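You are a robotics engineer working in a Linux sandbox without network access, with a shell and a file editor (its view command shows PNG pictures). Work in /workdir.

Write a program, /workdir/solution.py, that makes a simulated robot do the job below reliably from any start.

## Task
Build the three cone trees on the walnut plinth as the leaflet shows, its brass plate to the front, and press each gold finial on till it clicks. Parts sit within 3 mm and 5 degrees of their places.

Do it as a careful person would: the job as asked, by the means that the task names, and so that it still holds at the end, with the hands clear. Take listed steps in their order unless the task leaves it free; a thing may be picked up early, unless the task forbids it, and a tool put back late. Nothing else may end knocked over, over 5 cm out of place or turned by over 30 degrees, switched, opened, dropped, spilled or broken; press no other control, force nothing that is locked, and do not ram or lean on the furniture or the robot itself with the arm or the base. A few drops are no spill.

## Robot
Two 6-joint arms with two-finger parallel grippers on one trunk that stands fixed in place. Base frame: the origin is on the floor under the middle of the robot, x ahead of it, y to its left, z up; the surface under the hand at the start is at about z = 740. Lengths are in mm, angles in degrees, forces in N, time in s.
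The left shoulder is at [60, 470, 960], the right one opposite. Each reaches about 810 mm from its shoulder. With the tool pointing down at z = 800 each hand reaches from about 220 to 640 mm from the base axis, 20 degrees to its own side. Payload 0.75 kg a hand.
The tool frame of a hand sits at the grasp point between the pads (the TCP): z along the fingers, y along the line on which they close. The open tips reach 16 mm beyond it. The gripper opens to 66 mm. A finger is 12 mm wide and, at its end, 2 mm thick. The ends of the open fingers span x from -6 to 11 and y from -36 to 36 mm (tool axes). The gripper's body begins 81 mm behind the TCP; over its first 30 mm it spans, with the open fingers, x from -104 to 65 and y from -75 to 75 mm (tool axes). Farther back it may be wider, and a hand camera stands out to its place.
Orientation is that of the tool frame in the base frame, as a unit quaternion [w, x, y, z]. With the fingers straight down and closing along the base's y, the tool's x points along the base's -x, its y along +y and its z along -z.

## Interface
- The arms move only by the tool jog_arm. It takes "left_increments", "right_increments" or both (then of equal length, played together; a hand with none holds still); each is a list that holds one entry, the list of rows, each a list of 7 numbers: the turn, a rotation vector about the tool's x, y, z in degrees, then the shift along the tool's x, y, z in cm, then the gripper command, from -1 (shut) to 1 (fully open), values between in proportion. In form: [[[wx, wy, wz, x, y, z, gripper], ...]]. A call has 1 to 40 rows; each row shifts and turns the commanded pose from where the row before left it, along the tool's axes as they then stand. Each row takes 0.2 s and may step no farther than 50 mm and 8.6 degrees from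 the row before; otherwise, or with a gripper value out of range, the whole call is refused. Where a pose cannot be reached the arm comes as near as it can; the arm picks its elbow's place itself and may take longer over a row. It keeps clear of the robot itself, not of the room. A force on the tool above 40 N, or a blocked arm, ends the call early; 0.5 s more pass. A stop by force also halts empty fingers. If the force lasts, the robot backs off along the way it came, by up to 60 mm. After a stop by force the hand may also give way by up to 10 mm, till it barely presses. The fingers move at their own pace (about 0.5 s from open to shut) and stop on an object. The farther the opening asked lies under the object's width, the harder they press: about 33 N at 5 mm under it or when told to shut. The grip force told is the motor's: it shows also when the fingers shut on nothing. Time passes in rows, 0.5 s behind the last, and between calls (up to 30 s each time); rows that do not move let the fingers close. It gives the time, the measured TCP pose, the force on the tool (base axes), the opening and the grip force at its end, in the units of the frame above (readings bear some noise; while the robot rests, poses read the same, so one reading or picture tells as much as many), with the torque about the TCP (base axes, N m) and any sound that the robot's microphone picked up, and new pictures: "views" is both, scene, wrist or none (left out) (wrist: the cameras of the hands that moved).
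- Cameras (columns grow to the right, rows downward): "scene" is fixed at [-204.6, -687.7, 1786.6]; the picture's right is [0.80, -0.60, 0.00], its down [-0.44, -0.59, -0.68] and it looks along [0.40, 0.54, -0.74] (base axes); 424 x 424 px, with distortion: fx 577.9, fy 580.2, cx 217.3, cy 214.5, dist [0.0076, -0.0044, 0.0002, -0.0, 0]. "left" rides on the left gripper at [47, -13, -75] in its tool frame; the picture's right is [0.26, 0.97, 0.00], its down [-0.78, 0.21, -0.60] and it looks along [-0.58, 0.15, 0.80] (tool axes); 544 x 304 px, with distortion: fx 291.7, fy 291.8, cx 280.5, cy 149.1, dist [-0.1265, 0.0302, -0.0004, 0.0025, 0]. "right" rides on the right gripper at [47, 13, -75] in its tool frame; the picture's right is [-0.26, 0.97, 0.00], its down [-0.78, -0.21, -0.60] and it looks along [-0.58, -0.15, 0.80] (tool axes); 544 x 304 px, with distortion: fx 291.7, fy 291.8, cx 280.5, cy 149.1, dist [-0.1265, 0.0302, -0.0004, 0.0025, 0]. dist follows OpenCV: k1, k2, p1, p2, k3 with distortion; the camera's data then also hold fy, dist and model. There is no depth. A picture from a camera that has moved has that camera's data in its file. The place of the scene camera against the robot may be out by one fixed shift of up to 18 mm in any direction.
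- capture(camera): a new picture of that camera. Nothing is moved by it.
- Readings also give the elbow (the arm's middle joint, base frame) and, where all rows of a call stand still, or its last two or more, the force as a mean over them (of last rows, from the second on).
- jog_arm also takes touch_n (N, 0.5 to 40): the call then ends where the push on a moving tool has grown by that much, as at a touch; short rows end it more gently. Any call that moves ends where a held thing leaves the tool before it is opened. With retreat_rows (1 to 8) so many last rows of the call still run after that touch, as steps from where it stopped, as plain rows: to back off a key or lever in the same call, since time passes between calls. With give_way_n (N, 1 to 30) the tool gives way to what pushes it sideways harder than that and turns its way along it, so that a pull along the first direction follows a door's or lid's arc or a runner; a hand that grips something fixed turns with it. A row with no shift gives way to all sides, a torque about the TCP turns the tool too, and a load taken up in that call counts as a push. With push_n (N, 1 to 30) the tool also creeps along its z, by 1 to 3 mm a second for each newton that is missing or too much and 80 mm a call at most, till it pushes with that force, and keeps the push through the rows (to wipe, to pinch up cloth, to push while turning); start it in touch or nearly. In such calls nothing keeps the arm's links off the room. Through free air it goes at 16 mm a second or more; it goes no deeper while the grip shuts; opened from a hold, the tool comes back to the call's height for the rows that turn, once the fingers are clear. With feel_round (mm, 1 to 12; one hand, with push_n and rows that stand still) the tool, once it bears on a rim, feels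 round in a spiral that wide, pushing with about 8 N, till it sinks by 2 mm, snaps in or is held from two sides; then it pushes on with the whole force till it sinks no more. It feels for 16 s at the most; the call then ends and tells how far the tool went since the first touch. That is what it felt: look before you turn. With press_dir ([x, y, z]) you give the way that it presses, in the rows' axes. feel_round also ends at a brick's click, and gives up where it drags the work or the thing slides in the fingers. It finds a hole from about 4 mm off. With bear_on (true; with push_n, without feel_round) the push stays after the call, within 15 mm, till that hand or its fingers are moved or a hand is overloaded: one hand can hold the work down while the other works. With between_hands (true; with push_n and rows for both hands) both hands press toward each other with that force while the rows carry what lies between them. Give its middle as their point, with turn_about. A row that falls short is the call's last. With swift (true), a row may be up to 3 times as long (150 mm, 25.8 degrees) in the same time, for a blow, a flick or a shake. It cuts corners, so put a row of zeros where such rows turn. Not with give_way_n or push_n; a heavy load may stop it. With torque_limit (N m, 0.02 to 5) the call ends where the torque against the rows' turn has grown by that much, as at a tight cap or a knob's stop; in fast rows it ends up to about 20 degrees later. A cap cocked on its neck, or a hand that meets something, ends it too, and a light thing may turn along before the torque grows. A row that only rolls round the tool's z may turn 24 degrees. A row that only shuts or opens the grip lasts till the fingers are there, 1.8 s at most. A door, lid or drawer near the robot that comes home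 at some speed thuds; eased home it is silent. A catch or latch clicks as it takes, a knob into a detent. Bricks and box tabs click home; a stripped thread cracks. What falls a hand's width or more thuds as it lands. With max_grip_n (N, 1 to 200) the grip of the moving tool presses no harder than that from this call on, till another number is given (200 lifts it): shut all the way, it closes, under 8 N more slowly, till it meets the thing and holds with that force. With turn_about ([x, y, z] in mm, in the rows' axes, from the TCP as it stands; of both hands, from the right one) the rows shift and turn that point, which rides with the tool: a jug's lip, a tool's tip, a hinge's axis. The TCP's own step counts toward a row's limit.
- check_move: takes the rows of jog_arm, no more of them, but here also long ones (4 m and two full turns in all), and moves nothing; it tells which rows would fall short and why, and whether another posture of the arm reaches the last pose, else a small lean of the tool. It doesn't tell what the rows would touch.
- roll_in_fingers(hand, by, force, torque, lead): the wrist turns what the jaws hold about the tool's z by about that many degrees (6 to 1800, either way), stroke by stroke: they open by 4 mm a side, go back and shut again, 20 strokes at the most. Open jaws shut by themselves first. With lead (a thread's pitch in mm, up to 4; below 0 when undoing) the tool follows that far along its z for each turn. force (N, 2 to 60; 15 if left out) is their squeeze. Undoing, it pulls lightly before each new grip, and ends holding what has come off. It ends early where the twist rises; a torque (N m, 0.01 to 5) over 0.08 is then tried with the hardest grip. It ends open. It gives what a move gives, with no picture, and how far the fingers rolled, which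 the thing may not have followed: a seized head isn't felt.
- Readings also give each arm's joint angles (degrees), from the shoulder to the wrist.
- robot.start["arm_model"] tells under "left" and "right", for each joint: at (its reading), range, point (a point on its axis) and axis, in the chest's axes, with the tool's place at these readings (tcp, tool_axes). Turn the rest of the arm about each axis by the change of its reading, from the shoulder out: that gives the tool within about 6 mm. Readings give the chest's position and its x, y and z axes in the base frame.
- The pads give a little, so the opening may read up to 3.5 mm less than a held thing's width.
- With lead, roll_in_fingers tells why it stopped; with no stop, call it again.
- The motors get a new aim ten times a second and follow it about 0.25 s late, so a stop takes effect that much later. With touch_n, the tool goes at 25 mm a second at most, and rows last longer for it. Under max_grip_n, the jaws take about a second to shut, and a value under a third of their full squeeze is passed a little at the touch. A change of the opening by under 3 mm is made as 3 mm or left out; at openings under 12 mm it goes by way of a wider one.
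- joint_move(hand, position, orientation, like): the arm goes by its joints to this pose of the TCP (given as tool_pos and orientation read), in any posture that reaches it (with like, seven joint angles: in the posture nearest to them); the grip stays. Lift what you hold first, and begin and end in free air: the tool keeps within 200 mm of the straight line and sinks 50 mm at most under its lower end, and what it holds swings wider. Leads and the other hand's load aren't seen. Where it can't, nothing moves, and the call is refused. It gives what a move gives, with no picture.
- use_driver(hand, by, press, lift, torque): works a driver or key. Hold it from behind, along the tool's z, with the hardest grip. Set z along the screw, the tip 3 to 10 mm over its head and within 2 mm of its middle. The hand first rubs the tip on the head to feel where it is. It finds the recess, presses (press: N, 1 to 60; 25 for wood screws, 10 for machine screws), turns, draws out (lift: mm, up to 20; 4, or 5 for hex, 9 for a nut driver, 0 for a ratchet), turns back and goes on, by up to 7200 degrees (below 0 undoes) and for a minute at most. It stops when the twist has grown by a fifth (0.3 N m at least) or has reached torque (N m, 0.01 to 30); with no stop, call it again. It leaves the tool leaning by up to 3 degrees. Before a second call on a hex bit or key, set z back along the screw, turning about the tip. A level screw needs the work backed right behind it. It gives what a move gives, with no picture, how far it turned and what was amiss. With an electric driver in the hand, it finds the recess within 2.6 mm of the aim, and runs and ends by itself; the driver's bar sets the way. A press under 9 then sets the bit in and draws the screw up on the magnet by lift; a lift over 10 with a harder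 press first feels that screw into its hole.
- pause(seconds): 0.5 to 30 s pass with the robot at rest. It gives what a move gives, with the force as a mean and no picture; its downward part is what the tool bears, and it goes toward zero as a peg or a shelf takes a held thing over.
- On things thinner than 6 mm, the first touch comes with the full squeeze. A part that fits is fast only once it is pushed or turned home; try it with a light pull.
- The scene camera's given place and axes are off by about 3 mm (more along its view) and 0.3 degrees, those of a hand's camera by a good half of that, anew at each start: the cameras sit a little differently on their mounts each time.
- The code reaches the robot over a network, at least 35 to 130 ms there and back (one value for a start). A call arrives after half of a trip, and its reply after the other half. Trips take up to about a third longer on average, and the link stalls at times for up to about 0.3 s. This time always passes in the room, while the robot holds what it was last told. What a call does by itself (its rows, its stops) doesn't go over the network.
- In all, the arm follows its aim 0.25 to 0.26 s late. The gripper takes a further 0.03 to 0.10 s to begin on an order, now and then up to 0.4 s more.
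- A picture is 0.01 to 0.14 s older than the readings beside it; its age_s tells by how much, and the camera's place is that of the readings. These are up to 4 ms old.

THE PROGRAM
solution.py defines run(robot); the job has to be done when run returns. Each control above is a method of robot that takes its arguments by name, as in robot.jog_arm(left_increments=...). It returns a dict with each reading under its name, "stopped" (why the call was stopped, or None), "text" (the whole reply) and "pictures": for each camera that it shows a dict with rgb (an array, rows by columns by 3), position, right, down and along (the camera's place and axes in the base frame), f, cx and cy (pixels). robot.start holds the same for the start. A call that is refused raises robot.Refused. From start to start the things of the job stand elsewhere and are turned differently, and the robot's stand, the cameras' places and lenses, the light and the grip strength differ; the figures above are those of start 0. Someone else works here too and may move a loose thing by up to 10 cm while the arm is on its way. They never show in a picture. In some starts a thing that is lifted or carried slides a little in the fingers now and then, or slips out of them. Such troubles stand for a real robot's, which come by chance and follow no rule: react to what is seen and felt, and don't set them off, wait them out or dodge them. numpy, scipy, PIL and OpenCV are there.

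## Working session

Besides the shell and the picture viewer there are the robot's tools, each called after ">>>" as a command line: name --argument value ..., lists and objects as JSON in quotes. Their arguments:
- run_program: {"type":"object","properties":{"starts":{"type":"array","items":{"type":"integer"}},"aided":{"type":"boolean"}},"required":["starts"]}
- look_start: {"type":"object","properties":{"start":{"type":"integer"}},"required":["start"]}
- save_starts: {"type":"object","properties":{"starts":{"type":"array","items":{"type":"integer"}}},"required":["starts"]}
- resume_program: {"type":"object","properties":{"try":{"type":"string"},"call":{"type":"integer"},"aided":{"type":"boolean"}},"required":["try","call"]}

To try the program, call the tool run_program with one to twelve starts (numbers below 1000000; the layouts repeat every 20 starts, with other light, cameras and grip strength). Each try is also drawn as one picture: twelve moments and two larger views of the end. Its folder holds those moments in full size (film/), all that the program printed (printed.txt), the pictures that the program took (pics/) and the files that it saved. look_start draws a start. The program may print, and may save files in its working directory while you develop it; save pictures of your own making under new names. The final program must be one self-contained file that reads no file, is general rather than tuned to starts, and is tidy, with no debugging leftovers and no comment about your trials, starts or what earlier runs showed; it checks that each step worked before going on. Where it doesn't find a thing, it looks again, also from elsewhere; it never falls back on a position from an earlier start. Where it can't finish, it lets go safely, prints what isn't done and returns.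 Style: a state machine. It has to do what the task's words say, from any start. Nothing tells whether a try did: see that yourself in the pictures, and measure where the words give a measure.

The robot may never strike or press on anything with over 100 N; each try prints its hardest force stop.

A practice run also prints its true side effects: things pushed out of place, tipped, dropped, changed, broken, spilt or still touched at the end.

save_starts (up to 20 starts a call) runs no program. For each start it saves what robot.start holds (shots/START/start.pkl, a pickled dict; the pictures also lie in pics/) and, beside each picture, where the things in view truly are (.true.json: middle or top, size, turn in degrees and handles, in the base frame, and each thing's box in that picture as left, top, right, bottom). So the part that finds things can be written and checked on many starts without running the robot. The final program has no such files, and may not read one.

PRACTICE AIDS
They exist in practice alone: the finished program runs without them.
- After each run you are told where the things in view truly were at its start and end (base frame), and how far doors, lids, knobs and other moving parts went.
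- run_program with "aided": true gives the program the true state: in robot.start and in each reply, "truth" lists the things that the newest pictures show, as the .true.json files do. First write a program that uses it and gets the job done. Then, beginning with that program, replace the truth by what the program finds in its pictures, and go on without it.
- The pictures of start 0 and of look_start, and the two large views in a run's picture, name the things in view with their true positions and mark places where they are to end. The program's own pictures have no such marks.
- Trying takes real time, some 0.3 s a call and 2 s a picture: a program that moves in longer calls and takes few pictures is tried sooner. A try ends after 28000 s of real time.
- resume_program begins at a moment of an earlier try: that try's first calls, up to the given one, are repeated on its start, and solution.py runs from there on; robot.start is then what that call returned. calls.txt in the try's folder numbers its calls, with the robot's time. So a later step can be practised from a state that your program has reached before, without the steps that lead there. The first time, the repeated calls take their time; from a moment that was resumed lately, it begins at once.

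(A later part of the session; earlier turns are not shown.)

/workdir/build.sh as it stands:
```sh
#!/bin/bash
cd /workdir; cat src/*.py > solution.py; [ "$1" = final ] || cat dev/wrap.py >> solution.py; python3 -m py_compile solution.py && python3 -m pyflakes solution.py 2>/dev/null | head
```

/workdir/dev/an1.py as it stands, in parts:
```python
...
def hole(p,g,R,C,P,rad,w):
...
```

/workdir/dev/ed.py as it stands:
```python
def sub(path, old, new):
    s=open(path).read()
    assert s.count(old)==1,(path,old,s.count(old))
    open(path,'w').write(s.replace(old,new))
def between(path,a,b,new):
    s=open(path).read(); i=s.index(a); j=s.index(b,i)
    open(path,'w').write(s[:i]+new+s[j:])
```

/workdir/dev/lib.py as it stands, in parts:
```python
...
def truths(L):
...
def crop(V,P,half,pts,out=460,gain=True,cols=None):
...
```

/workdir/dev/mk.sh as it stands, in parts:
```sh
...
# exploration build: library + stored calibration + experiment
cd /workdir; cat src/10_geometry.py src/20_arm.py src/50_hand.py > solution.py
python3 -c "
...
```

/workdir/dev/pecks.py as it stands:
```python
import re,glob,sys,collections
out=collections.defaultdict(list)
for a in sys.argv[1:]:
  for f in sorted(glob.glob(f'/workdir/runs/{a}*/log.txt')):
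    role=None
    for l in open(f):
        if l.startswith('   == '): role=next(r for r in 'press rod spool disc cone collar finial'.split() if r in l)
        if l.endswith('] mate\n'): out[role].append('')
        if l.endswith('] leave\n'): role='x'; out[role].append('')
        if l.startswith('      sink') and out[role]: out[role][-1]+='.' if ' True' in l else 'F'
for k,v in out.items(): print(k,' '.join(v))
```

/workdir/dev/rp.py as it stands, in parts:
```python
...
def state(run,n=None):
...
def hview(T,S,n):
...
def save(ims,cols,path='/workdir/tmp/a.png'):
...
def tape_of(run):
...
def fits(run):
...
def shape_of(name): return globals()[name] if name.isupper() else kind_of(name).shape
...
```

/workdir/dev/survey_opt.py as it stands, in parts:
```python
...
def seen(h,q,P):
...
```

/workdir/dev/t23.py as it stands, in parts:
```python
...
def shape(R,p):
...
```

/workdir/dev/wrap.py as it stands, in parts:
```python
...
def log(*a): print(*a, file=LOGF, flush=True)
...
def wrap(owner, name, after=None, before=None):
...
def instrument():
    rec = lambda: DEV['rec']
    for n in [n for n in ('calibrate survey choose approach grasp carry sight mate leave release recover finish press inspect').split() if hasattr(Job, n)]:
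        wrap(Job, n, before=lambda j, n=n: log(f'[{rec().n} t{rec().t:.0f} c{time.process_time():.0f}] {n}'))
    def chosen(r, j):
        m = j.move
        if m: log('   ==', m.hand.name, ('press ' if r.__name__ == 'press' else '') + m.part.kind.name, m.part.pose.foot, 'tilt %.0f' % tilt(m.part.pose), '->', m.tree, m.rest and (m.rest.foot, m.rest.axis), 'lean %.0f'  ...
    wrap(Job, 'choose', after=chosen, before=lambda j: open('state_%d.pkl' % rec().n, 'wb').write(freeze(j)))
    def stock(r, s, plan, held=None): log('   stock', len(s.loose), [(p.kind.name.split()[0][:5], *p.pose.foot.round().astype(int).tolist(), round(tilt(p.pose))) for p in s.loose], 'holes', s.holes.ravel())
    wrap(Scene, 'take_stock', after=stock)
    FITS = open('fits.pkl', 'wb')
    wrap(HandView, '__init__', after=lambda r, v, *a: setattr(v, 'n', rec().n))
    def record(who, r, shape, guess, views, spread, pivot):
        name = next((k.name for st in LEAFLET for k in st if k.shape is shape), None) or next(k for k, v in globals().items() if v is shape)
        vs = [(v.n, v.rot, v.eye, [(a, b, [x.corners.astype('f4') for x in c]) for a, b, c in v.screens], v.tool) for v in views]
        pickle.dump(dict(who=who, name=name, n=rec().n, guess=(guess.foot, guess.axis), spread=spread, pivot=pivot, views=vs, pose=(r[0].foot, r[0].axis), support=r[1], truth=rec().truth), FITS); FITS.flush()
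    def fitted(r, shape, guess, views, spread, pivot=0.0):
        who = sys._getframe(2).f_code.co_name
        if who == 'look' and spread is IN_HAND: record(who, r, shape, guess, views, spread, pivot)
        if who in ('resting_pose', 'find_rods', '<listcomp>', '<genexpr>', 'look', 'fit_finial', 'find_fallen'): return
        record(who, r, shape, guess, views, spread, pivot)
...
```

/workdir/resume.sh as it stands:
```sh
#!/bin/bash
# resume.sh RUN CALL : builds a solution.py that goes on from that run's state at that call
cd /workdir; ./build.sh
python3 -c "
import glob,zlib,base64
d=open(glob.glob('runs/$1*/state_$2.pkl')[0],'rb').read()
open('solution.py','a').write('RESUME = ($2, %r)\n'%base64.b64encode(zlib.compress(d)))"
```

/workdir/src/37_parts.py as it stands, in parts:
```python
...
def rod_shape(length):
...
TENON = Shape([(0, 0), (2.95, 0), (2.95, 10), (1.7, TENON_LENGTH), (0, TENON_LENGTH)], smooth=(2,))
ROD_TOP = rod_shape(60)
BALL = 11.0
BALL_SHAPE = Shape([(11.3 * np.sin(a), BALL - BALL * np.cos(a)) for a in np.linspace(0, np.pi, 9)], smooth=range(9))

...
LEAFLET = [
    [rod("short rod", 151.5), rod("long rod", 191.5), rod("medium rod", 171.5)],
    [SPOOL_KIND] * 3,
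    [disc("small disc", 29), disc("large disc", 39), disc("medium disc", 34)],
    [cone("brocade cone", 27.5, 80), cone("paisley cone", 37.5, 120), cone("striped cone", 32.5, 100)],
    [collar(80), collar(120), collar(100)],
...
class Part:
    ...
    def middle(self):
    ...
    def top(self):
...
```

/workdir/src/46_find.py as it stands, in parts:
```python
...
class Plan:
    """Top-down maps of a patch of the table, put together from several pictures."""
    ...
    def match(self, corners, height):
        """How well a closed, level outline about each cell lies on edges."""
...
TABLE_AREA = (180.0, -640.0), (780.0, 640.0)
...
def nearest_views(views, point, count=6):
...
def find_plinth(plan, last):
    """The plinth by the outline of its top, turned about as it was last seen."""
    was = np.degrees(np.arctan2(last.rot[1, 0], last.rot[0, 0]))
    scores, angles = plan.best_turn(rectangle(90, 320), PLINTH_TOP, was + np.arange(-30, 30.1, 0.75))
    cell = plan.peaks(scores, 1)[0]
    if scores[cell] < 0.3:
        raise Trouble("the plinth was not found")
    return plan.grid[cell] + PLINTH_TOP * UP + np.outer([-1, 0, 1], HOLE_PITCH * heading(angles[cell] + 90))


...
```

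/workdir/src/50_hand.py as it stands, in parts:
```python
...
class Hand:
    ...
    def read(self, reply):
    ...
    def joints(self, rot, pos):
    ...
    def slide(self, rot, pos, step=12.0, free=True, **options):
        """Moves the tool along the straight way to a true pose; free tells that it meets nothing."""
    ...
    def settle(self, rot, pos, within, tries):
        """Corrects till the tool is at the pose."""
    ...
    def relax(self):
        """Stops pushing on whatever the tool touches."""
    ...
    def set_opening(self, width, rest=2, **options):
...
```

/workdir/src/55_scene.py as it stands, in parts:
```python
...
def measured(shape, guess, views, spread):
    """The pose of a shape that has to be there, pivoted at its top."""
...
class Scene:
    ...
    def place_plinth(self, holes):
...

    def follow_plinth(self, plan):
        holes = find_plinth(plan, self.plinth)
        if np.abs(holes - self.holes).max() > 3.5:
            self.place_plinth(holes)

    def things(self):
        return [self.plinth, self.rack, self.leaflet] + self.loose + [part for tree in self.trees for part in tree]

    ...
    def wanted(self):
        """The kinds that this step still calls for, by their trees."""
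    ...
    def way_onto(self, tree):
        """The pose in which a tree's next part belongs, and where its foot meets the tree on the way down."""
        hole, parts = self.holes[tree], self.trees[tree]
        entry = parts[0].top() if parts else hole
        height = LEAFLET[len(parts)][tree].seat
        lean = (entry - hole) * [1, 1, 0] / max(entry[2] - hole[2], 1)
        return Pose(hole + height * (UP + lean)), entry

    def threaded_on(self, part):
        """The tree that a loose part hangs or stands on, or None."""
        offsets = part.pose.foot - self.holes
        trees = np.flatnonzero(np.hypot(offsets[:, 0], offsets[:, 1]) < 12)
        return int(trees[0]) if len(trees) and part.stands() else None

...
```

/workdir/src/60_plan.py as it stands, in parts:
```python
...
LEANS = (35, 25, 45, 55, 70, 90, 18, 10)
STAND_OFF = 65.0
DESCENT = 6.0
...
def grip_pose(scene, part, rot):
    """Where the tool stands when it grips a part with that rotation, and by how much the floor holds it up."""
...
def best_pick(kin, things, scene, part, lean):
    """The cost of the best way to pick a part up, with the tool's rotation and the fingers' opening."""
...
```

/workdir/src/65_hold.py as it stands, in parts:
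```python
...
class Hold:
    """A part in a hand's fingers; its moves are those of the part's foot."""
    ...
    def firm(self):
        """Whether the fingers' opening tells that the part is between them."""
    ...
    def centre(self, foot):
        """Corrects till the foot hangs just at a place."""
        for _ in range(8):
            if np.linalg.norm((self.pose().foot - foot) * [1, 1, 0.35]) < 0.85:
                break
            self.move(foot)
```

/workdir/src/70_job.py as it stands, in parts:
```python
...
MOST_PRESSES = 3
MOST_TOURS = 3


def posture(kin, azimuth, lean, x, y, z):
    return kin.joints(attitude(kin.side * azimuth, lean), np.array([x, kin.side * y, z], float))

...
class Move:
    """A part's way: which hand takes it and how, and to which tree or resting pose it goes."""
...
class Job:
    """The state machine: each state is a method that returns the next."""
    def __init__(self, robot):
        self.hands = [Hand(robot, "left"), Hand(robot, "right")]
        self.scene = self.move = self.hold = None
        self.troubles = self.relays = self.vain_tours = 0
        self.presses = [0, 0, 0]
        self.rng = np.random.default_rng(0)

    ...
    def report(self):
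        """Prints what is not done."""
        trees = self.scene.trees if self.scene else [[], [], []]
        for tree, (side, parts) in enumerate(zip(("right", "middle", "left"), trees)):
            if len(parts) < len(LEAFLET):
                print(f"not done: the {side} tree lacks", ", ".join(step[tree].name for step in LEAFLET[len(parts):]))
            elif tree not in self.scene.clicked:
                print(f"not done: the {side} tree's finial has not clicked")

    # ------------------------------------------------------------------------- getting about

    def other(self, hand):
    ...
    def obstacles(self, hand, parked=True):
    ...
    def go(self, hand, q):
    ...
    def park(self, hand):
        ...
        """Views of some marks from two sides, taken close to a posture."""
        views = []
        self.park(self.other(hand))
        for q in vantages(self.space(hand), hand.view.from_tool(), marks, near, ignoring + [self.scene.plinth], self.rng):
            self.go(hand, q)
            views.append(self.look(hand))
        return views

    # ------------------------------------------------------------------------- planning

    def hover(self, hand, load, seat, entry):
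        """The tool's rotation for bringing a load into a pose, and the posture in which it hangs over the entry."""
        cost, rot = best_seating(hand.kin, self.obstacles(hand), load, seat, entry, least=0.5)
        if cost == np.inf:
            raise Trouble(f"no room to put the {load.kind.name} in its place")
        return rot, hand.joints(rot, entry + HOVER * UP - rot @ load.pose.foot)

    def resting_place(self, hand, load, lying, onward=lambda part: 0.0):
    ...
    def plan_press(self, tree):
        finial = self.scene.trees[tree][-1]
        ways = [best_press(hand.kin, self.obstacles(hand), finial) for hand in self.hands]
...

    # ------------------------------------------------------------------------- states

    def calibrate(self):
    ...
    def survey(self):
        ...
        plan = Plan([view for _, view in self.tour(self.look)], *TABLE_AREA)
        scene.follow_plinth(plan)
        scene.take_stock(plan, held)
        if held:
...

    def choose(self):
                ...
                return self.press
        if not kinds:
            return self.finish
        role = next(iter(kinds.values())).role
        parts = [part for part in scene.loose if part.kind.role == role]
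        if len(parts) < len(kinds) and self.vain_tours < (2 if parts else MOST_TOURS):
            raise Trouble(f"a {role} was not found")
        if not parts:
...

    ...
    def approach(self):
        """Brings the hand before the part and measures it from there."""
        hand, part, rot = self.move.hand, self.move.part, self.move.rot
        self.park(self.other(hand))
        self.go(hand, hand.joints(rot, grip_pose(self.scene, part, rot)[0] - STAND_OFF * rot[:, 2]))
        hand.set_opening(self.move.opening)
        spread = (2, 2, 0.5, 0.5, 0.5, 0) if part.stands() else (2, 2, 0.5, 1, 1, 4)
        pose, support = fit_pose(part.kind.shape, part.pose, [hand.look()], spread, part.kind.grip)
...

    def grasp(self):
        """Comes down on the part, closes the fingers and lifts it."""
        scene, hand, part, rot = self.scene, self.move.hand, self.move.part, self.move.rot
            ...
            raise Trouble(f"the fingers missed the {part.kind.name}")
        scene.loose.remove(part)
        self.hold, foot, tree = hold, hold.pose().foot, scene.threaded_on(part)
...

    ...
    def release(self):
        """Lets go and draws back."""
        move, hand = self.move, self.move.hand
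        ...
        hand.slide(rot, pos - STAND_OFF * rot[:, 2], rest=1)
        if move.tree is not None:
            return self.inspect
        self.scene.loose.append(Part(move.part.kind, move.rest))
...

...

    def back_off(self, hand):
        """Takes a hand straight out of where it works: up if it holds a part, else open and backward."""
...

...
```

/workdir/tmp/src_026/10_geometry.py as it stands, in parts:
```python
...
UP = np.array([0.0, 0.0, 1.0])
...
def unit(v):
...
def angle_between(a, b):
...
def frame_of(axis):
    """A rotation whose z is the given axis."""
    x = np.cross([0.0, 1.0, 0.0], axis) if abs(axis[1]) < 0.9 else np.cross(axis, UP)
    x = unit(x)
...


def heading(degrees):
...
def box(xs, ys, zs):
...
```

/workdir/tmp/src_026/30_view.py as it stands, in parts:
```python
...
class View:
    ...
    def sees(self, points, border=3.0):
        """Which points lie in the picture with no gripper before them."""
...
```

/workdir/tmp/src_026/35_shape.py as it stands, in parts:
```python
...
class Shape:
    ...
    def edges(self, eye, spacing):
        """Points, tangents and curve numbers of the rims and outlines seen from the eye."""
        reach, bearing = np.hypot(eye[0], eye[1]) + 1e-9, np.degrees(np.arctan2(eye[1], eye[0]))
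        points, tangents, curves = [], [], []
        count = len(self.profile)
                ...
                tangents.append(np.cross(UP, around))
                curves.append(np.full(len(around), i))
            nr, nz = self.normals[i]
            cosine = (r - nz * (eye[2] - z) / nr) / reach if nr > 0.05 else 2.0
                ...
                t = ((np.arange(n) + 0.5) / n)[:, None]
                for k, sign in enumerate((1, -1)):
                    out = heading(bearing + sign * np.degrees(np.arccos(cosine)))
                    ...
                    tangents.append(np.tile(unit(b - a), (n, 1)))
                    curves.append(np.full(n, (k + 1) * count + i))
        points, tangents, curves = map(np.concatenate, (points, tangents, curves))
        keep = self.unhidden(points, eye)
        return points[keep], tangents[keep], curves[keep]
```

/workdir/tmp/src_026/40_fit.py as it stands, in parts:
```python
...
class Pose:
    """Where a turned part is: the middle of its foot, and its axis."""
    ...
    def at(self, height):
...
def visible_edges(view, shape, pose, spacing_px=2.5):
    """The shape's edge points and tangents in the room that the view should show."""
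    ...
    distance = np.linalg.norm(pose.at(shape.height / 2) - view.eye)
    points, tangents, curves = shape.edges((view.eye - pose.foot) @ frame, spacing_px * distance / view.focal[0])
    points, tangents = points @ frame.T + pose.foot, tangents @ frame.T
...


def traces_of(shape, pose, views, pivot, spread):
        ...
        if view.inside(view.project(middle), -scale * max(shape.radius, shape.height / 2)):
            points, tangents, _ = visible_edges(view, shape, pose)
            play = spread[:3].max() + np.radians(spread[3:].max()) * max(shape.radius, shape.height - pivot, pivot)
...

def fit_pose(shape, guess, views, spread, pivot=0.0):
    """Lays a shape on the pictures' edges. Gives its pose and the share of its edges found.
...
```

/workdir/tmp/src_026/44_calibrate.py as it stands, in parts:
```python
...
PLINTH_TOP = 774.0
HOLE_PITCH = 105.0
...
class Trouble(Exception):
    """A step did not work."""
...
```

```bash
cd /workdir; ls runs | tail -4; python3 dev/final.py 028; python3 dev/coneoff.py 028; python3 dev/pecks.py 028; grep -c TROUBLE runs/028*/log.txt; cat > dev/presses.py <<'EOF'
import re,glob,sys
for f in sorted(glob.glob(f'/workdir/runs/{sys.argv[1]}*/log.txt')):
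    print(f.split('/')[-2],end=''); on=False
    for l in open(f):
        if l.startswith('   == '):
            on='press' in l
            if on: print('\n ',l.split()[1],re.search(r'-> (\d)',l)[1],re.search(r'lean \d+',l)[0],'q3',l[l.index('q [')+3:].split()[2],end=' ')
        if not on: continue
        m=re.match(r'   fit press .*foot \[(.*?)\]',l)
        if m: z0=float(m[1].split()[2])+23.6
        m=re.match(r'      push (\S+) z (\S+) \[(.*?)\] \[(.*?)\] (\S+)',l)
        if m:
            e=[float(x) for x in m[3].split()]; F=[float(x) for x in m[4].split()]
            print(f'{float(m[1]):.0f}:{float(m[2])-z0:.1f}({e[0]:.0f},{e[1]:.0f}){sum(x*x for x in F)**.5:.0f}N',end=' ')
        if '!!' in l: print('*' if 'snap' in l else 'X',end='')
    print()
EOF
python3 dev/presses.py 028
```

```text
027_start45
028_start102
028_start104
028_start116
028_start102 868
   0 rod(0,0,828)t0@757 spo(0,0,791)t0@866 dis(1,-1,818)t0@866 con(1,-2,851)t0@866 col(1,-2,843)t0@866 fin(1,-2,908)t1@866
   1 rod(0,0,848)t1@866 spo(0,0,791)t0@808 dis(0,0,818)t0@866 con(0,1,871)t0@866 col(0,1,883)t0@866 fin(1,0,948)t1@866
   2 rod(1,0,838)t0@866 spo(0,0,791)t0@866 dis(1,0,818)t0@866 con(1,0,861)t0@866 col(1,0,863)t0@866 fin(1,0,928)t0@866
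028_start104 828
   0 rod(0,0,828)t1@825 spo(0,0,791)t0@825 dis(0,0,818)t0@825 con(0,1,851)t0@825 col(0,1,843)t0@825
   1 rod(0,-1,848)t1@825 spo(0,0,791)t0@825 dis(0,-1,818)t0@825 con(-1,-2,871)t0@825 col(-1,-2,883)t0@825 fin(0,-2,948)t1@825
   2 rod(0,-1,838)t1@825 spo(0,0,791)t0@825 dis(0,-1,818)t0@825 con(0,-2,861)t0@825 col(0,-2,863)t0@825
028_start116 846
   0 rod(1,-1,828)t2@843 spo(0,0,791)t0@843 dis(1,-1,818)t0@843 con(3,-1,851)t0@843 col(3,-1,843)t0@843 fin(3,-2,908)t2@800
   1 rod(0,0,848)t1@843 spo(0,0,791)t0@843 dis(0,0,818)t0@843 con(1,-1,871)t0@843 col(1,-1,883)t0@843
   2 rod(-1,0,838)t1@843 spo(0,0,791)t0@843 dis(0,0,818)t0@843 con(-1,-1,861)t0@843 col(-1,-1,863)t0@843 fin(-2,-1,928)t1@843
028_start102 (-1,0) C(0,0) F(-1,0) F(1,-2) | (0,1) C(0,0) | (1,0) C(1,1) F(1,0)
028_start104 (0,-1) C(0,0) C(0,1) | (0,-3) C(0,-2) F(0,-1) F(-1,-2) | (1,-2) C(0,-1) C(0,-2)
028_start116 (0,-2) C(0,-1) C(3,-1) | (0,-2) C(2,-2) C(1,-2) C(1,-1) | (0,0) F(-1,-1)
rod ... ... ... F... ... ... ... ..F ...
spool .... .FFF... .... .... .... .... .... .F... .F...
disc .... .... .... .... .... .FF... .FF..F .F..F ....
x .F ..
cone .. .. .. .. .. .. .. .. ..
collar .. .. .. .. .. .. .. .. ..
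finial .. .. .. .. .. .. .. .. ..
runs/028_start102/log.txt:0
runs/028_start104/log.txt:0
runs/028_start116/log.txt:0
028_start102
  right 0 lean 0 q3 84. 2:4.5(1,0)12N 4:4.0(-0,0)16N *6:3.8(-0,-0)15N 
  left 2 lean 5 q3 56.3 2:-2.4(-2,-0)8N 4:-3.8(-1,-1)16N 6:-3.7(-2,-1)16N 8:-3.7(-2,-1)11N *10:-4.9(-2,-1)14N 
  right 1 lean 0 q3 49.4 2:-1.0(-0,-1)3N 4:-3.6(-0,-1)7N *6:-4.8(-0,-1)13N 
028_start104
  left 1 lean 5 q3 52.5 2:-0.3(-0,1)4N 4:-3.4(-0,1)6N *6:-4.5(0,1)15N 
  right 0 lean 1 q3 56.7 2:-1.1(-0,-1)6N 4:-3.7(0,-1)8N 6:-4.0(1,-0)20N 8:-4.0(0,-1)15N 10:-4.1(1,-0)20N 12:-4.1(1,-0)22N *14:-5.0(0,-1)21N 
  left 2 lean 1 q3 78.7 2:0.2(-0,1)2N 4:-2.4(-0,2)6N 6:-3.0(1,1)13N 8:-2.9(1,2)13N 10:-2.9(1,2)14N 12:-3.1(1,2)20N *14:-4.1(0,2)16N 
028_start116
  right 0 lean 0 q3 69.6 2:-0.4(-0,-2)4N 4:-2.9(0,-1)7N *6:-3.9(0,-2)9N 
  left 1 lean 2 q3 55.6 2:-1.8(-1,1)8N 4:-2.3(-1,1)10N 6:-2.9(-0,-0)14N *8:-3.6(-0,0)19N 
  left 2 lean 0 q3 88.6 2:-0.9(-2,-0)3N 4:-2.8(-2,-0)8N 6:-3.0(-2,-0)12N 8:-3.3(-3,-0)15N 10:-3.3(-3,-0)15N 12:-3.3(-3,-0)16N *14:-3.6(-3,-1)19N 
```

View /workdir/runs/028_start116/film.png

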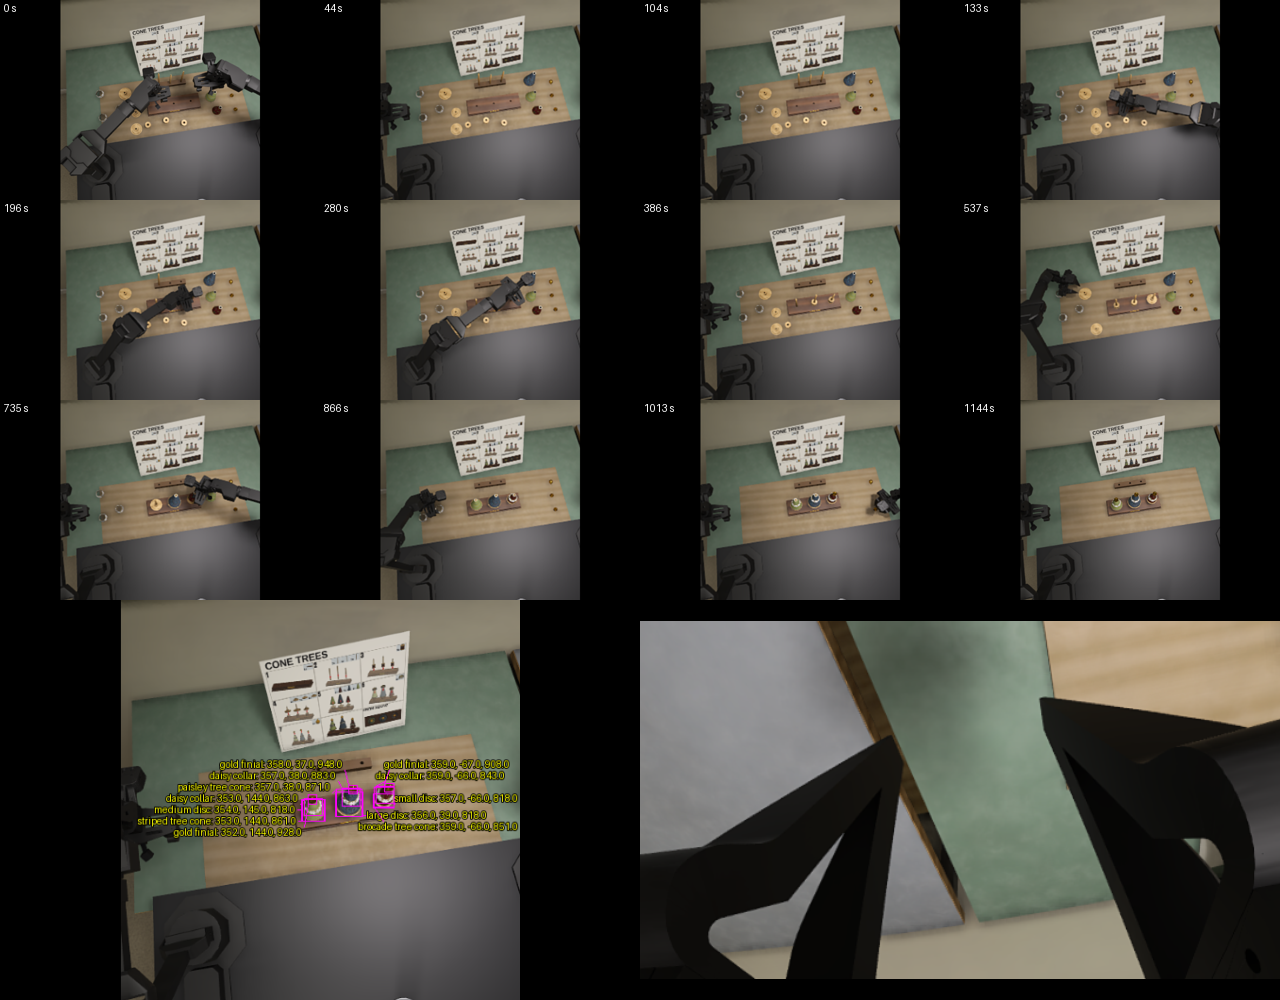

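```bash
cd /workdir
cp -r src tmp/src_028; cat > dev/lean.py <<'EOF'
# history of each tree top's measured offset from the first survey's hole
exec(open('/workdir/dev/rp.py').read())
for d in sorted(sum((glob.glob(f'/workdir/runs/{a}*') for a in sys.argv[1:]),[])):
    run=d.split('/')[-1]; H=state(run,0)['scene'].holes; out=[[],[],[]]
    for F in fits(run):
        if F['who'] in('look','approach') or F['support']<.33 or F['name'] not in ('HOLE','ROD_TOP','TENON','finial'): continue
        p=Pose(*F['pose']); P=p.at(11 if F['name']=='finial' else shape_of(F['name']).height); k=np.linalg.norm((H-P)[:,:2],axis=1).argmin()
        if F['name']=='TENON' and len(F['views'])!=2: continue
        out[k].append('%s(%.1f,%.1f)'%(F['name'][0] if F['name']!='finial' else F['who'][0],*(P-H[k])[:2]))
    print(run)
    for o in out: print('  ',*o)
EOF
python3 dev/lean.py 028; grep -n -A28 "== right finial" runs/028_start116/log.txt | grep "sink\|==" | cut -c1-250
```

```text
028_start102
   H(-1.0,0.3) R(-0.1,0.3) R(-0.6,0.5) R(-0.3,1.9) T(-0.2,1.9) T(0.1,1.4) s(0.5,0.9) p(-0.6,0.8) s(0.7,-0.3)
   H(0.5,-0.2) R(0.2,0.2) R(-0.4,0.2) R(1.8,-0.4) T(1.2,0.3) T(0.3,0.3) s(-1.5,0.8) p(-0.3,0.2) s(1.2,-0.2)
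   H(-1.1,1.1) R(0.2,-0.9) R(-1.6,1.4) R(-1.4,1.9) T(-1.0,1.0) T(-1.6,1.9) s(-1.3,2.5) p(-0.9,-0.1) s(-0.9,0.0)
028_start104
   H(-0.4,0.3) R(-1.4,0.9) R(-0.8,-1.8) R(-0.4,-1.2) T(0.3,-1.0) T(0.1,-0.4) s(-0.1,0.2) p(-0.1,0.0) s(-0.1,1.1)
   H(0.1,-0.6) R(-1.1,1.2) R(-0.1,0.5) R(-0.8,-1.6) T(0.1,-1.5) T(-0.4,-0.9) s(-1.4,-1.2) p(-0.6,-2.3) s(-0.1,-2.7)
   H(-0.8,-0.5) R(0.2,-0.2) R(1.6,0.6) R(3.2,-2.3) T(1.8,-1.3) T(0.3,-1.4) s(1.0,0.4) p(0.5,-1.5) s(1.8,-2.9)
028_start116
   H(0.2,-0.5) R(1.8,-2.3) R(0.3,0.3) R(2.4,-2.8) T(2.6,-3.7) T(1.9,-2.6) s(2.2,-2.9) p(2.5,-3.9) s(3.7,-2.0)
   H(1.9,-0.9) R(0.1,-0.6) R(0.6,-0.0) R(3.8,-3.1) T(1.7,-3.2) T(2.0,-2.4) s(2.3,-2.2) p(2.6,-3.0) s(3.5,-2.4)
   H(-0.8,0.7) R(1.4,-0.5) R(0.3,-1.0) R(-3.7,2.7) T(0.1,0.2) T(-0.6,0.8) s(0.5,1.5) p(-0.7,-0.6) s(-2.7,-1.5)
397:   == right finial [ 358.  -328.3  746.2] tilt 0 -> 0 None lean 10 q [ 20.5  20.1 128.7  17.1  29.3 -79.3]
416-      sink 735 True 791:(0.1 0.6 0.3) 912:(0.3 -0.6 -0.8) 909:(0.5 0.9 0.0) 906:(1.6 -0.1 -1.3) 903:(-0.4 0.4 0.7) 900:(-0.3 0.2 0.2) 898:(0.4 -0.4 0.4)
417-      sink 736 True 895:(0.2 -0.8 -0.0)
424-   == right press finial [358.9 -66.5 893.7] tilt 0 -> 0 None lean 0 q [53.4 33.2 69.6 -1.8 78.8 41.8]
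437:   == right finial [ 268.2 -328.8  746.4] tilt 0 -> 1 None lean 18 q [  20.2   14.5  142.8   36.4   30.8 -127.6]
455-      sink 775 True 791:(0.6 0.9 -0.2) 952:(0.1 0.5 2.3) 949:(-0.1 0.4 1.4) 947:(1.0 -0.2 0.2) 944:(0.2 -0.2 -0.5) 942:(0.3 0.7 -1.6) 939:(-0.7 -0.6 -0.2)
456-      sink 776 True 937:(-0.7 -0.5 0.1)
463-   == left press finial [358.5  38.6 933.8] tilt 2 -> 1 None lean 2 q [56.1 36.6 55.6 -2.  87.3 60.4]
478:   == right finial [ 457.2 -348.   757.2] tilt 90 -> 2 None lean 55 q [ 34.7  29.8 123.5 -76.6  35.7 -67.3]
497-      sink 820 True 802:(-1.2 1.2 -3.4) 932:(0.3 0.0 2.6) 929:(0.6 1.1 1.5) 927:(0.3 1.0 0.6) 925:(0.2 0.1 0.6) 923:(0.1 -0.0 0.7) 920:(0.1 0.7 0.2)
498-      sink 821 True 918:(-0.9 0.1 -2.2)
505-   == left press finial [356.3 147.4 914.6] tilt 0 -> 2 None lean 0 q [ 49.   18.9  88.6  -1.9  72.1 -72.8]
```

```bash
cd /workdir && python3 - <<'EOF'
exec(open('dev/ed.py').read())
sub('src/10_geometry.py',"if abs(axis[1]) < 0.9 else","if abs(axis[2]) > 0.7 else")
s=open('src/35_shape.py').read()
s+='''

class Oblong:
    """The rim of a level face, as a shape whose axis runs along the face's middle."""

    def __init__(self, width, length):
        self.radius, self.height = width / 2, length

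    def edges(self, eye, spacing):
        corners = box((-self.radius, self.radius), (0,), (0, self.height))[[0, 1, 3, 2]]
        sides = np.roll(corners, -1, 0) - corners
        counts = (np.linalg.norm(sides, axis=1) / spacing).astype(int)
        points = [corner + np.linspace(0.02, 0.98, n)[:, None] * side for corner, side, n in zip(corners, sides, counts)]
        return np.vstack(points), np.repeat(unit(sides), counts, 0)
'''
open('src/35_shape.py','w').write(s)
sub('src/35_shape.py','"""Points, tangents and curve numbers of the rims','"""Points and tangents of the rims')
sub('src/35_shape.py','points, tangents, curves = [], [], []','points, tangents = [], []')
sub('src/35_shape.py','                curves.append(np.full(len(around), i))\n','')
sub('src/35_shape.py','                    curves.append(np.full(n, (k + 1) * count + i))\n','')
sub('src/35_shape.py','for k, sign in enumerate((1, -1)):','for sign in (1, -1):')
sub('src/35_shape.py','points, tangents, curves = map(np.concatenate, (points, tangents, curves))','points, tangents = np.concatenate(points), np.concatenate(tangents)')
sub('src/35_shape.py','return points[keep], tangents[keep], curves[keep]','return points[keep], tangents[keep]')
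sub('src/40_fit.py','points, tangents, curves = shape.edges','points, tangents = shape.edges')
sub('src/40_fit.py','return points[keep], tangents[keep], curves[keep]','return points[keep], tangents[keep]')
sub('src/40_fit.py','points, tangents, _ = visible_edges','points, tangents = visible_edges')
EOF
cat >> dev/rp.py <<'EOF'
def surveys(run):
    """(views, truths) of each tour of a run"""
    T=tape_of(run); S=state(run); L=[l.split() for l in open(glob.glob(f'/workdir/runs/{run}*/log.txt')[0]) if l.startswith('[')]; out=[]
    for a,b in zip(L,L[1:]):
        if a[-1] in('calibrate','survey','review'):
            ns=[n for n in range(int(a[0][1:])+1,int(b[0][1:])+1) if T[n][0]=='capture']
            if len(ns)>10: out.append(([hview(T,S,n) for n in ns],truths([(0,T[n][2]) for n in ns if 'truth' in T[n][2]]),ns[0]))
    return out
EOF
cat > dev/t56.py <<'EOF'
exec(open('/workdir/dev/rp.py').read())
ims=[]
for run in sys.argv[2:]:
    H=state(run,0)['scene'].holes
    for V,T,n in surveys(run)[:3]:
        out=[]
        for w,l,dz in eval(sys.argv[1]):
            ax=unit(H[2]-H[0]); g=Pose(H[1]-l/2*ax+dz*UP,ax); sh=Oblong(w,l)
            p,s=fit_pose(sh,g,V,(1.5,1.5,.3,0,0,.5),l/2)
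            out.append('%.2f %s'%(s,np.round([*(p.at(l/2)-H[1]),(p.at(l/2+105)-H[2])[0]-(p.at(l/2)-H[1])[0]],1)))
        print(run[4:],n,*out)
    for v in nearest_views(V,H[0],2): ims.append(crop(v,H[0]-[0,20,0],70,visible_edges(v,sh,p,5)[0],420))
save(ims[:6],3)
EOF
python3 dev/t56.py "[(90,320,0),(89,319,0),(91,321,0),(88,318,0)]" 026_start43 026_start45 026_start76 028_start102 028_start104 028_start116
```

```text
start43 4 0.76 [-0.3  0.1  0.7 -0.1] 0.79 [ 0.   0.1  0.2 -0.1] 0.68 [-0.4 -0.5  0.7 -0.1] 0.73 [ 0.1  0.1  0.1 -0.1]
start43 732 0.60 [1.  1.2 0.8 0.1] 0.62 [1.2 1.1 0.1 0. ] 0.56 [ 0.8 -0.2  1.4  0. ] 0.58 [ 1.3  1.1 -0.3 -0. ]
start43 778 0.61 [1.3 1.1 0.2 0.1] 0.63 [ 1.4  1.2 -0.   0.1] 0.54 [1.3 0.1 0.3 0. ] 0.56 [ 1.4  1.3 -0.2  0.1]
start45 4 0.74 [ 0.2  0.3  0.6 -0.1] 0.76 [ 0.1  0.   0.6 -0. ] 0.66 [-0.2  0.6  0.3 -0.2] 0.69 [ 0.1 -0.1  0.7 -0. ]
start45 276 0.68 [-0.5 -0.2  0.5 -0.2] 0.71 [-0.6 -0.3  0.5 -0.1] 0.61 [-0.9  0.1  0.4 -0.2] 0.64 [-0.6 -0.4  0.6 -0.1]
start45 729 0.56 [-0.1 -0.2  0.5 -0.2] 0.57 [-0.1 -0.4  0.3 -0.2] 0.49 [-0.3 -0.2  0.8 -0.3] 0.51 [-0.2 -0.4  0.  -0.2]
start76 4 0.75 [ 0.2  0.3  0.5 -0. ] 0.78 [ 0.1 -0.   0.5 -0. ] 0.67 [ 0.1  0.7  0.3 -0. ] 0.70 [ 0.1 -0.1  0.6 -0. ]
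start76 154 0.70 [-0.1 -0.   0.4  0. ] 0.74 [-0.1  0.1  0.4  0. ] 0.63 [-0.4 -0.9  0.2 -0.2] 0.68 [-0.1  0.2  0.5  0.1]
start102 4 0.76 [ 0.  -0.1  0.3 -0.1] 0.78 [ 0.   0.1  0.4 -0.1] 0.66 [-0.  -0.5  0.2  0. ] 0.70 [ 0.   0.2  0.5 -0.1]
start104 4 0.77 [ 0.1  0.3  0.2 -0.1] 0.78 [ 0.1  0.1  0.2 -0.1] 0.68 [ 0.   0.6  0.1 -0.1] 0.68 [ 0.1 -0.1  0.3 -0.1]
start116 4 0.71 [ 0.1  0.4  0.4 -0. ] 0.75 [ 0.1  0.1  0.5 -0. ] 0.62 [0.  0.7 0.2 0. ] 0.69 [ 0.1 -0.   0.5 -0. ]
```

View /workdir/tmp/a.png

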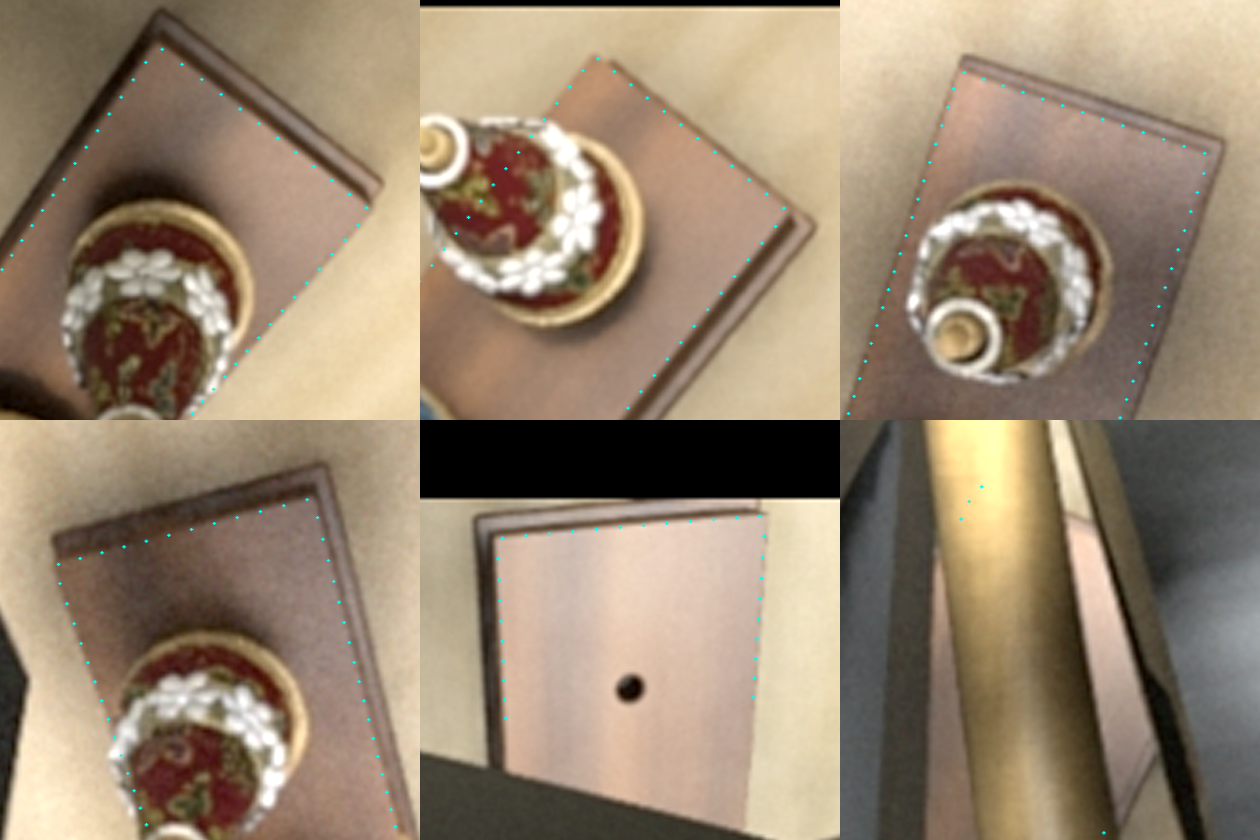

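```bash
cd /workdir && cat > dev/t57.py <<'EOF'
exec(open('/workdir/dev/rp.py').read())
for run in sys.argv[1:]:
    H=state(run,0)['scene'].holes
    for V,T,n in surveys(run)[-2:]:
        ax=unit(H[2]-H[0]); l=319.2; p,s=fit_pose(Oblong(89.3,l),Pose(H[1]-l/2*ax,ax),V,(1.5,1.5,.3,0,0,.5),l/2); out=[]
        for k in range(3):
            h=p.at(l/2+105*(k-1)); kind=LEAFLET[3][k]; g=Pose(h+kind.seat*UP)
            nv=sum(v.sees(h+(LEAFLET[5][k].seat+11)*UP) for v in V)
            tr={r:np.array(t['centre'][:2]) for t in T for r in ('spool','cone') if r in t['name'] and np.linalg.norm((h-t['centre'])[:2])<15}
            if len(tr)==2:
                c,su=fit_pose(kind.shape,g,nearest_views(V,g.at(kind.grip)),(2,2,.5,.3,.3,0)); out.append(f"{nv} {su:.2f} {np.round((c.at(kind.shape.height/2)-h)[:2],1)} T{tr['cone']-tr['spool']}")
            else: out.append(nv)
        print(run[4:],n,*out)
EOF
python3 dev/t57.py 026_start43 026_start45 026_start76 026_start52 026_start61 026_start70 028_start102 028_start104 028_start116
```

```text
start43 778 9 0.64 [2.3 0.9] T[2. 1.] 8 0.67 [ 0.9 -3. ] T[ 1. -2.] 8 0.64 [ 0.7 -4.1] T[ 0. -3.]
start43 824 11 0.61 [2.  0.9] T[2. 1.] 6 0.65 [ 0.4 -2.8] T[ 1. -2.] 8 0.65 [ 0.1 -3.7] T[ 0. -3.]
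start45 1378 8 0.61 [ 2.1 -2.3] T[ 2. -3.] 8 7 0.68 [1.5 1.1] T[2. 1.]
start45 1427 10 0.63 [ 2.1 -2.6] T[ 2. -3.] 7 0.61 [ 0.3 -1.3] T[ 0. -1.] 9 0.72 [1.4 1. ] T[2. 1.]
start76 4 12 11 10
start76 154 4 6 8
start52 4 9 10 9
start61 4 6 6 12
start70 4 10 10 8
start70 343 10 7 7
start102 4 10 9 11
start104 4 11 11 8
start116 4 12 11 10
```

```bash
cd /workdir && python3 - <<'EOF'
exec(open('dev/ed.py').read())
sub('src/37_parts.py',"ROD_TOP = rod_shape(60)\n","ROD_TOP = rod_shape(60)\nPLINTH_FACE = Oblong(89.3, 319.2)\n")
sub('src/46_find.py','''    return plan.grid[cell] + PLINTH_TOP * UP + np.outer([-1, 0, 1], HOLE_PITCH * heading(angles[cell] + 90))
''','''    middle, across = PLINTH_FACE.height / 2, heading(angles[cell] + 90)
    guess = Pose(plan.grid[cell] + PLINTH_TOP * UP - middle * across, across)
    pose, _ = fit_pose(PLINTH_FACE, guess, plan.views, (1.2, 1.2, 0.2, 0, 0, 0.5), middle)
    return pose.at(middle) + np.outer([-1, 0, 1], HOLE_PITCH * pose.axis)
''')
sub('src/46_find.py','"""The plinth by the outline of its top, turned about as it was last seen."""','"""The plinth\'s holes, by the outline of its top; it is turned about as it was last seen."""')
between('src/55_scene.py','    def follow_plinth','    def things','''    def see_trees(self, plan):
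        """Measures the plinth afresh and, on finished trees, the parts that have play."""
        self.place_plinth(find_plinth(plan, self.plinth))
        for parts in [] if self.wanted() else self.trees:
            for part in parts[3], parts[5]:
                views = nearest_views(plan.views, part.pose.at(part.kind.grip), 8)
                part.pose = measured(part.kind.shape, part.pose, views, (2.2, 2.2, 0.5, 0.2, 0.2, 0))

    def askew(self, limit):
        """The parts, with their trees, that stand farther than that off their holes."""
        return [(tree, part) for tree, parts in enumerate(self.trees) for part in parts
                if np.linalg.norm((part.middle() - self.holes[tree])[:2]) > limit]

''')
between('src/55_scene.py','        entry = parts[0].top() if parts else hole','    def threaded_on','''        return Pose(hole + LEAFLET[len(parts)][tree].seat * UP), parts[0].top() if parts else hole

''')
sub('src/65_hold.py','''range(8):
            if np.linalg.norm((self.pose().foot - foot) * [1, 1, 0.35]) < 0.85:''','''range(12):
            if np.linalg.norm((self.pose().foot - foot) * [1, 1, 0.3]) < 0.7:''')
J='src/70_job.py'
s=open(J).read().replace('vain_tours','tours'); open(J,'w').write(s)
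sub(J,'MOST_TOURS = 3\n','MOST_TOURS = 3\nMOST_NUDGES = 14\nNUDGE_FROM = 1.9\nTOLERANCE = 3.0\n')
sub(J,'''        self.troubles = self.relays = self.tours = 0
''','''        self.troubles = self.nudges = 0
        self.relays = self.tours = 0  # Both count from the last change to a tree.
        self.askew = []
''')
sub(J,'''has not clicked")
''','''has not clicked")
        for tree, part in self.scene.askew(TOLERANCE) if self.scene else []:
            print(f"not done: the {SIDES[tree]} tree's {part.kind.name} stands off its place")
''')
sub(J,'zip(("right", "middle", "left"), trees)','zip(SIDES, trees)')
sub(J,'TOLERANCE = 3.0\n','TOLERANCE = 3.0\nSIDES = ("right", "middle", "left")\n')
sub(J,'scene.follow_plinth(plan)','scene.see_trees(plan)')
sub(J,'''        if not kinds:
            return self.finish
        role = next(iter(kinds.values())).role
''','''        if not kinds:
            return self.review
        role = next(iter(kinds.values())).role
        if role == "cone" and len(kinds) == 3 and not self.tours:
            return self.survey  # The close fits may have shifted the plinth.
''')
sub(J,'''    # ------------------------------------------------------------------------- planning
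''','''    def come_before(self, move):
        self.park(self.other(move.hand))
        place = grip_pose(self.scene, move.part, move.rot)[0]
        self.go(move.hand, move.hand.joints(move.rot, place - STAND_OFF * move.rot[:, 2]))
        move.hand.set_opening(move.opening)

    def close_on(self, move):
        """Comes down on a part and closes the fingers."""
        hand, part, rot = move.hand, move.part, move.rot
        place = grip_pose(self.scene, part, rot)[0]
        for up, back in ((0.7, 18), (1, 0), (0.4, 0), (0, 0)):
            hand.slide(rot, place + up * DESCENT * UP - back * rot[:, 2])
        hand.settle(rot, place, 2.0, 2)
        hand.set_opening(0, rest=5, max_grip_n=part.kind.force)
        hold = Hold(hand, part)
        if not hold.firm():
            raise Trouble(f"the fingers missed the {part.kind.name}")
        return hold

    def let_go(self, move):
        """Opens the fingers and draws back."""
        move.hand.relax()
        move.hand.set_opening(move.part.kind.opening, rest=3)
        self.hold = None
        rot, pos = move.hand.pose()
        move.hand.slide(rot, pos - STAND_OFF * rot[:, 2], rest=1)

    # ------------------------------------------------------------------------- planning
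''')
sub(J,'''    # ------------------------------------------------------------------------- states
''','''    def plan_nudge(self, tree, part):
        ways = list(itertools.product(self.hands, LEANS))
        picks = [best_pick(hand.kin, self.obstacles(hand), self.scene, part, lean) for hand, lean in ways]
        way = np.argmin([pick[0] + lean / 30 for pick, (_, lean) in zip(picks, ways)])
        if picks[way][0] == np.inf:
            raise Trouble(f"a {part.kind.name} cannot be reached")
        return Move(ways[way][0], part, *picks[way][1:], tree=tree)

    # ------------------------------------------------------------------------- states
''')
between(J,'''        hand, part, rot = self.move.hand, self.move.part, self.move.rot
        self.park''','        spread = (2, 2, 0.5, 0.5','''        hand, part = self.move.hand, self.move.part
        self.come_before(self.move)
''')
between(J,'        """Comes down on the part, closes the fingers and lifts it."""','        scene.loose.remove(part)','''        """Takes the part and lifts it."""
        scene, part, hold = self.scene, self.move.part, self.close_on(self.move)
''')
between(J,'        """Lets go and draws back."""','        if move.tree is not None:\n            return self.inspect','''        """Lets the part go."""
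        move = self.move
        self.let_go(move)
''')
sub(J,'''    def back_off(self''','''    def review(self):
        """Has the finished trees surveyed, and what stands off its hole straightened, till nothing does."""
        if not self.tours:
            return self.survey
        self.askew = self.scene.askew(NUDGE_FROM)
        return self.straighten if self.askew and self.nudges < MOST_NUDGES else self.finish

    def straighten(self):
        """Takes hold of a cone or finial on its tree and brings it right over the hole."""
        tree, part = self.askew.pop(0)
        self.nudges, self.tours = self.nudges + 1, 0
        self.move = self.plan_nudge(tree, part)
        self.come_before(self.move)
        hold = self.close_on(self.move)
        hold.centre(self.scene.holes[tree] * [1, 1, 0] + (hold.pose().foot[2] + 1) * UP)
        self.let_go(self.move)
        return self.straighten if self.askew else self.review

    def back_off(self''')
W='dev/wrap.py'
sub(W,"finish press inspect'","finish press inspect straighten'")
sub(W,"    wrap(Scene, 'take_stock', after=stock)\n","""    wrap(Scene, 'take_stock', after=stock)
    wrap(Job, 'review', before=lambda j: j.tours and log('   REVIEW', *[(p.middle() - h)[:2] for h, t in zip(j.scene.holes, j.scene.trees) for p in (t[3], t[5])]))
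    wrap(Job, 'plan_nudge', after=lambda m, j, tree, part: log('   NUDGE', m.hand.name, part.kind.name, tree, 'lean %.0f' % angle_between(-m.rot[:, 2], UP)))
""")
EOF
./build.sh; sed -i 's/vain_tours/tours/' dev/t40.py; cat > dev/t58.py <<'EOF'
exec(open('/workdir/dev/rp.py').read())
S=state('028_start116'); j=Job.__new__(Job); j.__dict__.update(S); j.move=j.hold=None
sc=j.scene
V=surveys('028_start116')[0][0]; print(find_plinth(Plan(V,*TABLE_AREA),sc.plinth)-state('028_start116',0)['scene'].holes)
h0=sc.holes.copy(); l0=sc.leaflet.middle.copy(); r0=sc.rack.middle.copy()
for x in (345,465):
    for y in (-105,0,50):
        d=np.array([x,y,774])-h0[1]; sc.place_plinth(h0+d); sc.leaflet.middle=l0+d; sc.rack.middle=r0+d
        out=[]
        for tree in range(3):
            for p in sc.trees[tree][3::2]:
                m=j.plan_nudge(tree,p); q=m.hand.kin.joints(m.rot,grip_pose(sc,p,m.rot)[0])
                out.append('%s l%.0f o%.0f q3 %.0f q4 %.0f'%(m.hand.name[0],angle_between(-m.rot[:,2],UP),m.opening,q[2],q[3]))
        print(x,y,out)
EOF
python3 dev/t58.py; ls runs/028_start116/state_8*; ls runs/028_start104/state_8*; tail -3 runs/028_start116/calls.txt
```

```text
[[ 0.22 -0.07  0.41]
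 [ 0.13  0.16  0.41]
 [ 0.1   0.33  0.41]]
345 -105 ['r l10 o52 q3 116 q4 -0', 'r l10 o44 q3 112 q4 -1', 'r l10 o52 q3 93 q4 -0', 'r l10 o44 q3 89 q4 -0', 'r l10 o52 q3 67 q4 -0', 'l l10 o44 q3 64 q4 -1']
345 0 ['r l10 o52 q3 96 q4 0', 'r l10 o44 q3 93 q4 -0', 'r l10 o52 q3 65 q4 -0', 'l l10 o44 q3 60 q4 -2', 'l l10 o52 q3 96 q4 -0', 'l l10 o44 q3 92 q4 -0']
345 50 ['r l10 o52 q3 85 q4 0', 'r l10 o44 q3 81 q4 0', 'l l10 o52 q3 80 q4 0', 'l l10 o44 q3 76 q4 0', 'l l10 o52 q3 106 q4 -1', 'l l10 o44 q3 102 q4 1']
465 -105 ['r l10 o52 q3 91 q4 0', 'r l10 o44 q3 88 q4 0', 'r l10 o52 q3 67 q4 -1', 'r l10 o44 q3 62 q4 -2', 'l l18 o52 q3 50 q4 -3', 'l l25 o44 q3 59 q4 1']
465 0 ['r l10 o52 q3 71 q4 -1', 'r l10 o44 q3 67 q4 -1', 'l l25 o52 q3 59 q4 1', 'l l25 o44 q3 55 q4 -3', 'l l10 o52 q3 70 q4 0', 'l l10 o44 q3 66 q4 0']
465 50 ['r l10 o52 q3 56 q4 -1', 'r l18 o44 q3 66 q4 -1', 'l l10 o52 q3 50 q4 -2', 'l l18 o44 q3 59 q4 -1', 'l l10 o52 q3 81 q4 0', 'l l10 o44 q3 78 q4 0']
runs/028_start116/state_825.pkl
runs/028_start116/state_83.pkl
runs/028_start116/state_843.pkl
runs/028_start104/state_807.pkl
runs/028_start104/state_825.pkl
843 1137.6 s capture
844 1143.0 s jog_arm
845 1144.0 s jog_arm
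```

```bash
cd /workdir && ./resume.sh 028_start116 843 && tail -c 100 solution.py
```

```text
/+quZdOUIp9WvPCNJ+D9Tz4WerCvgiN38r2+uDFj/V99bKcAzis2pa6tbH2O7YFWTVH57IcXmXLif82zeCyGL3fj/AHK4pPo=')
```

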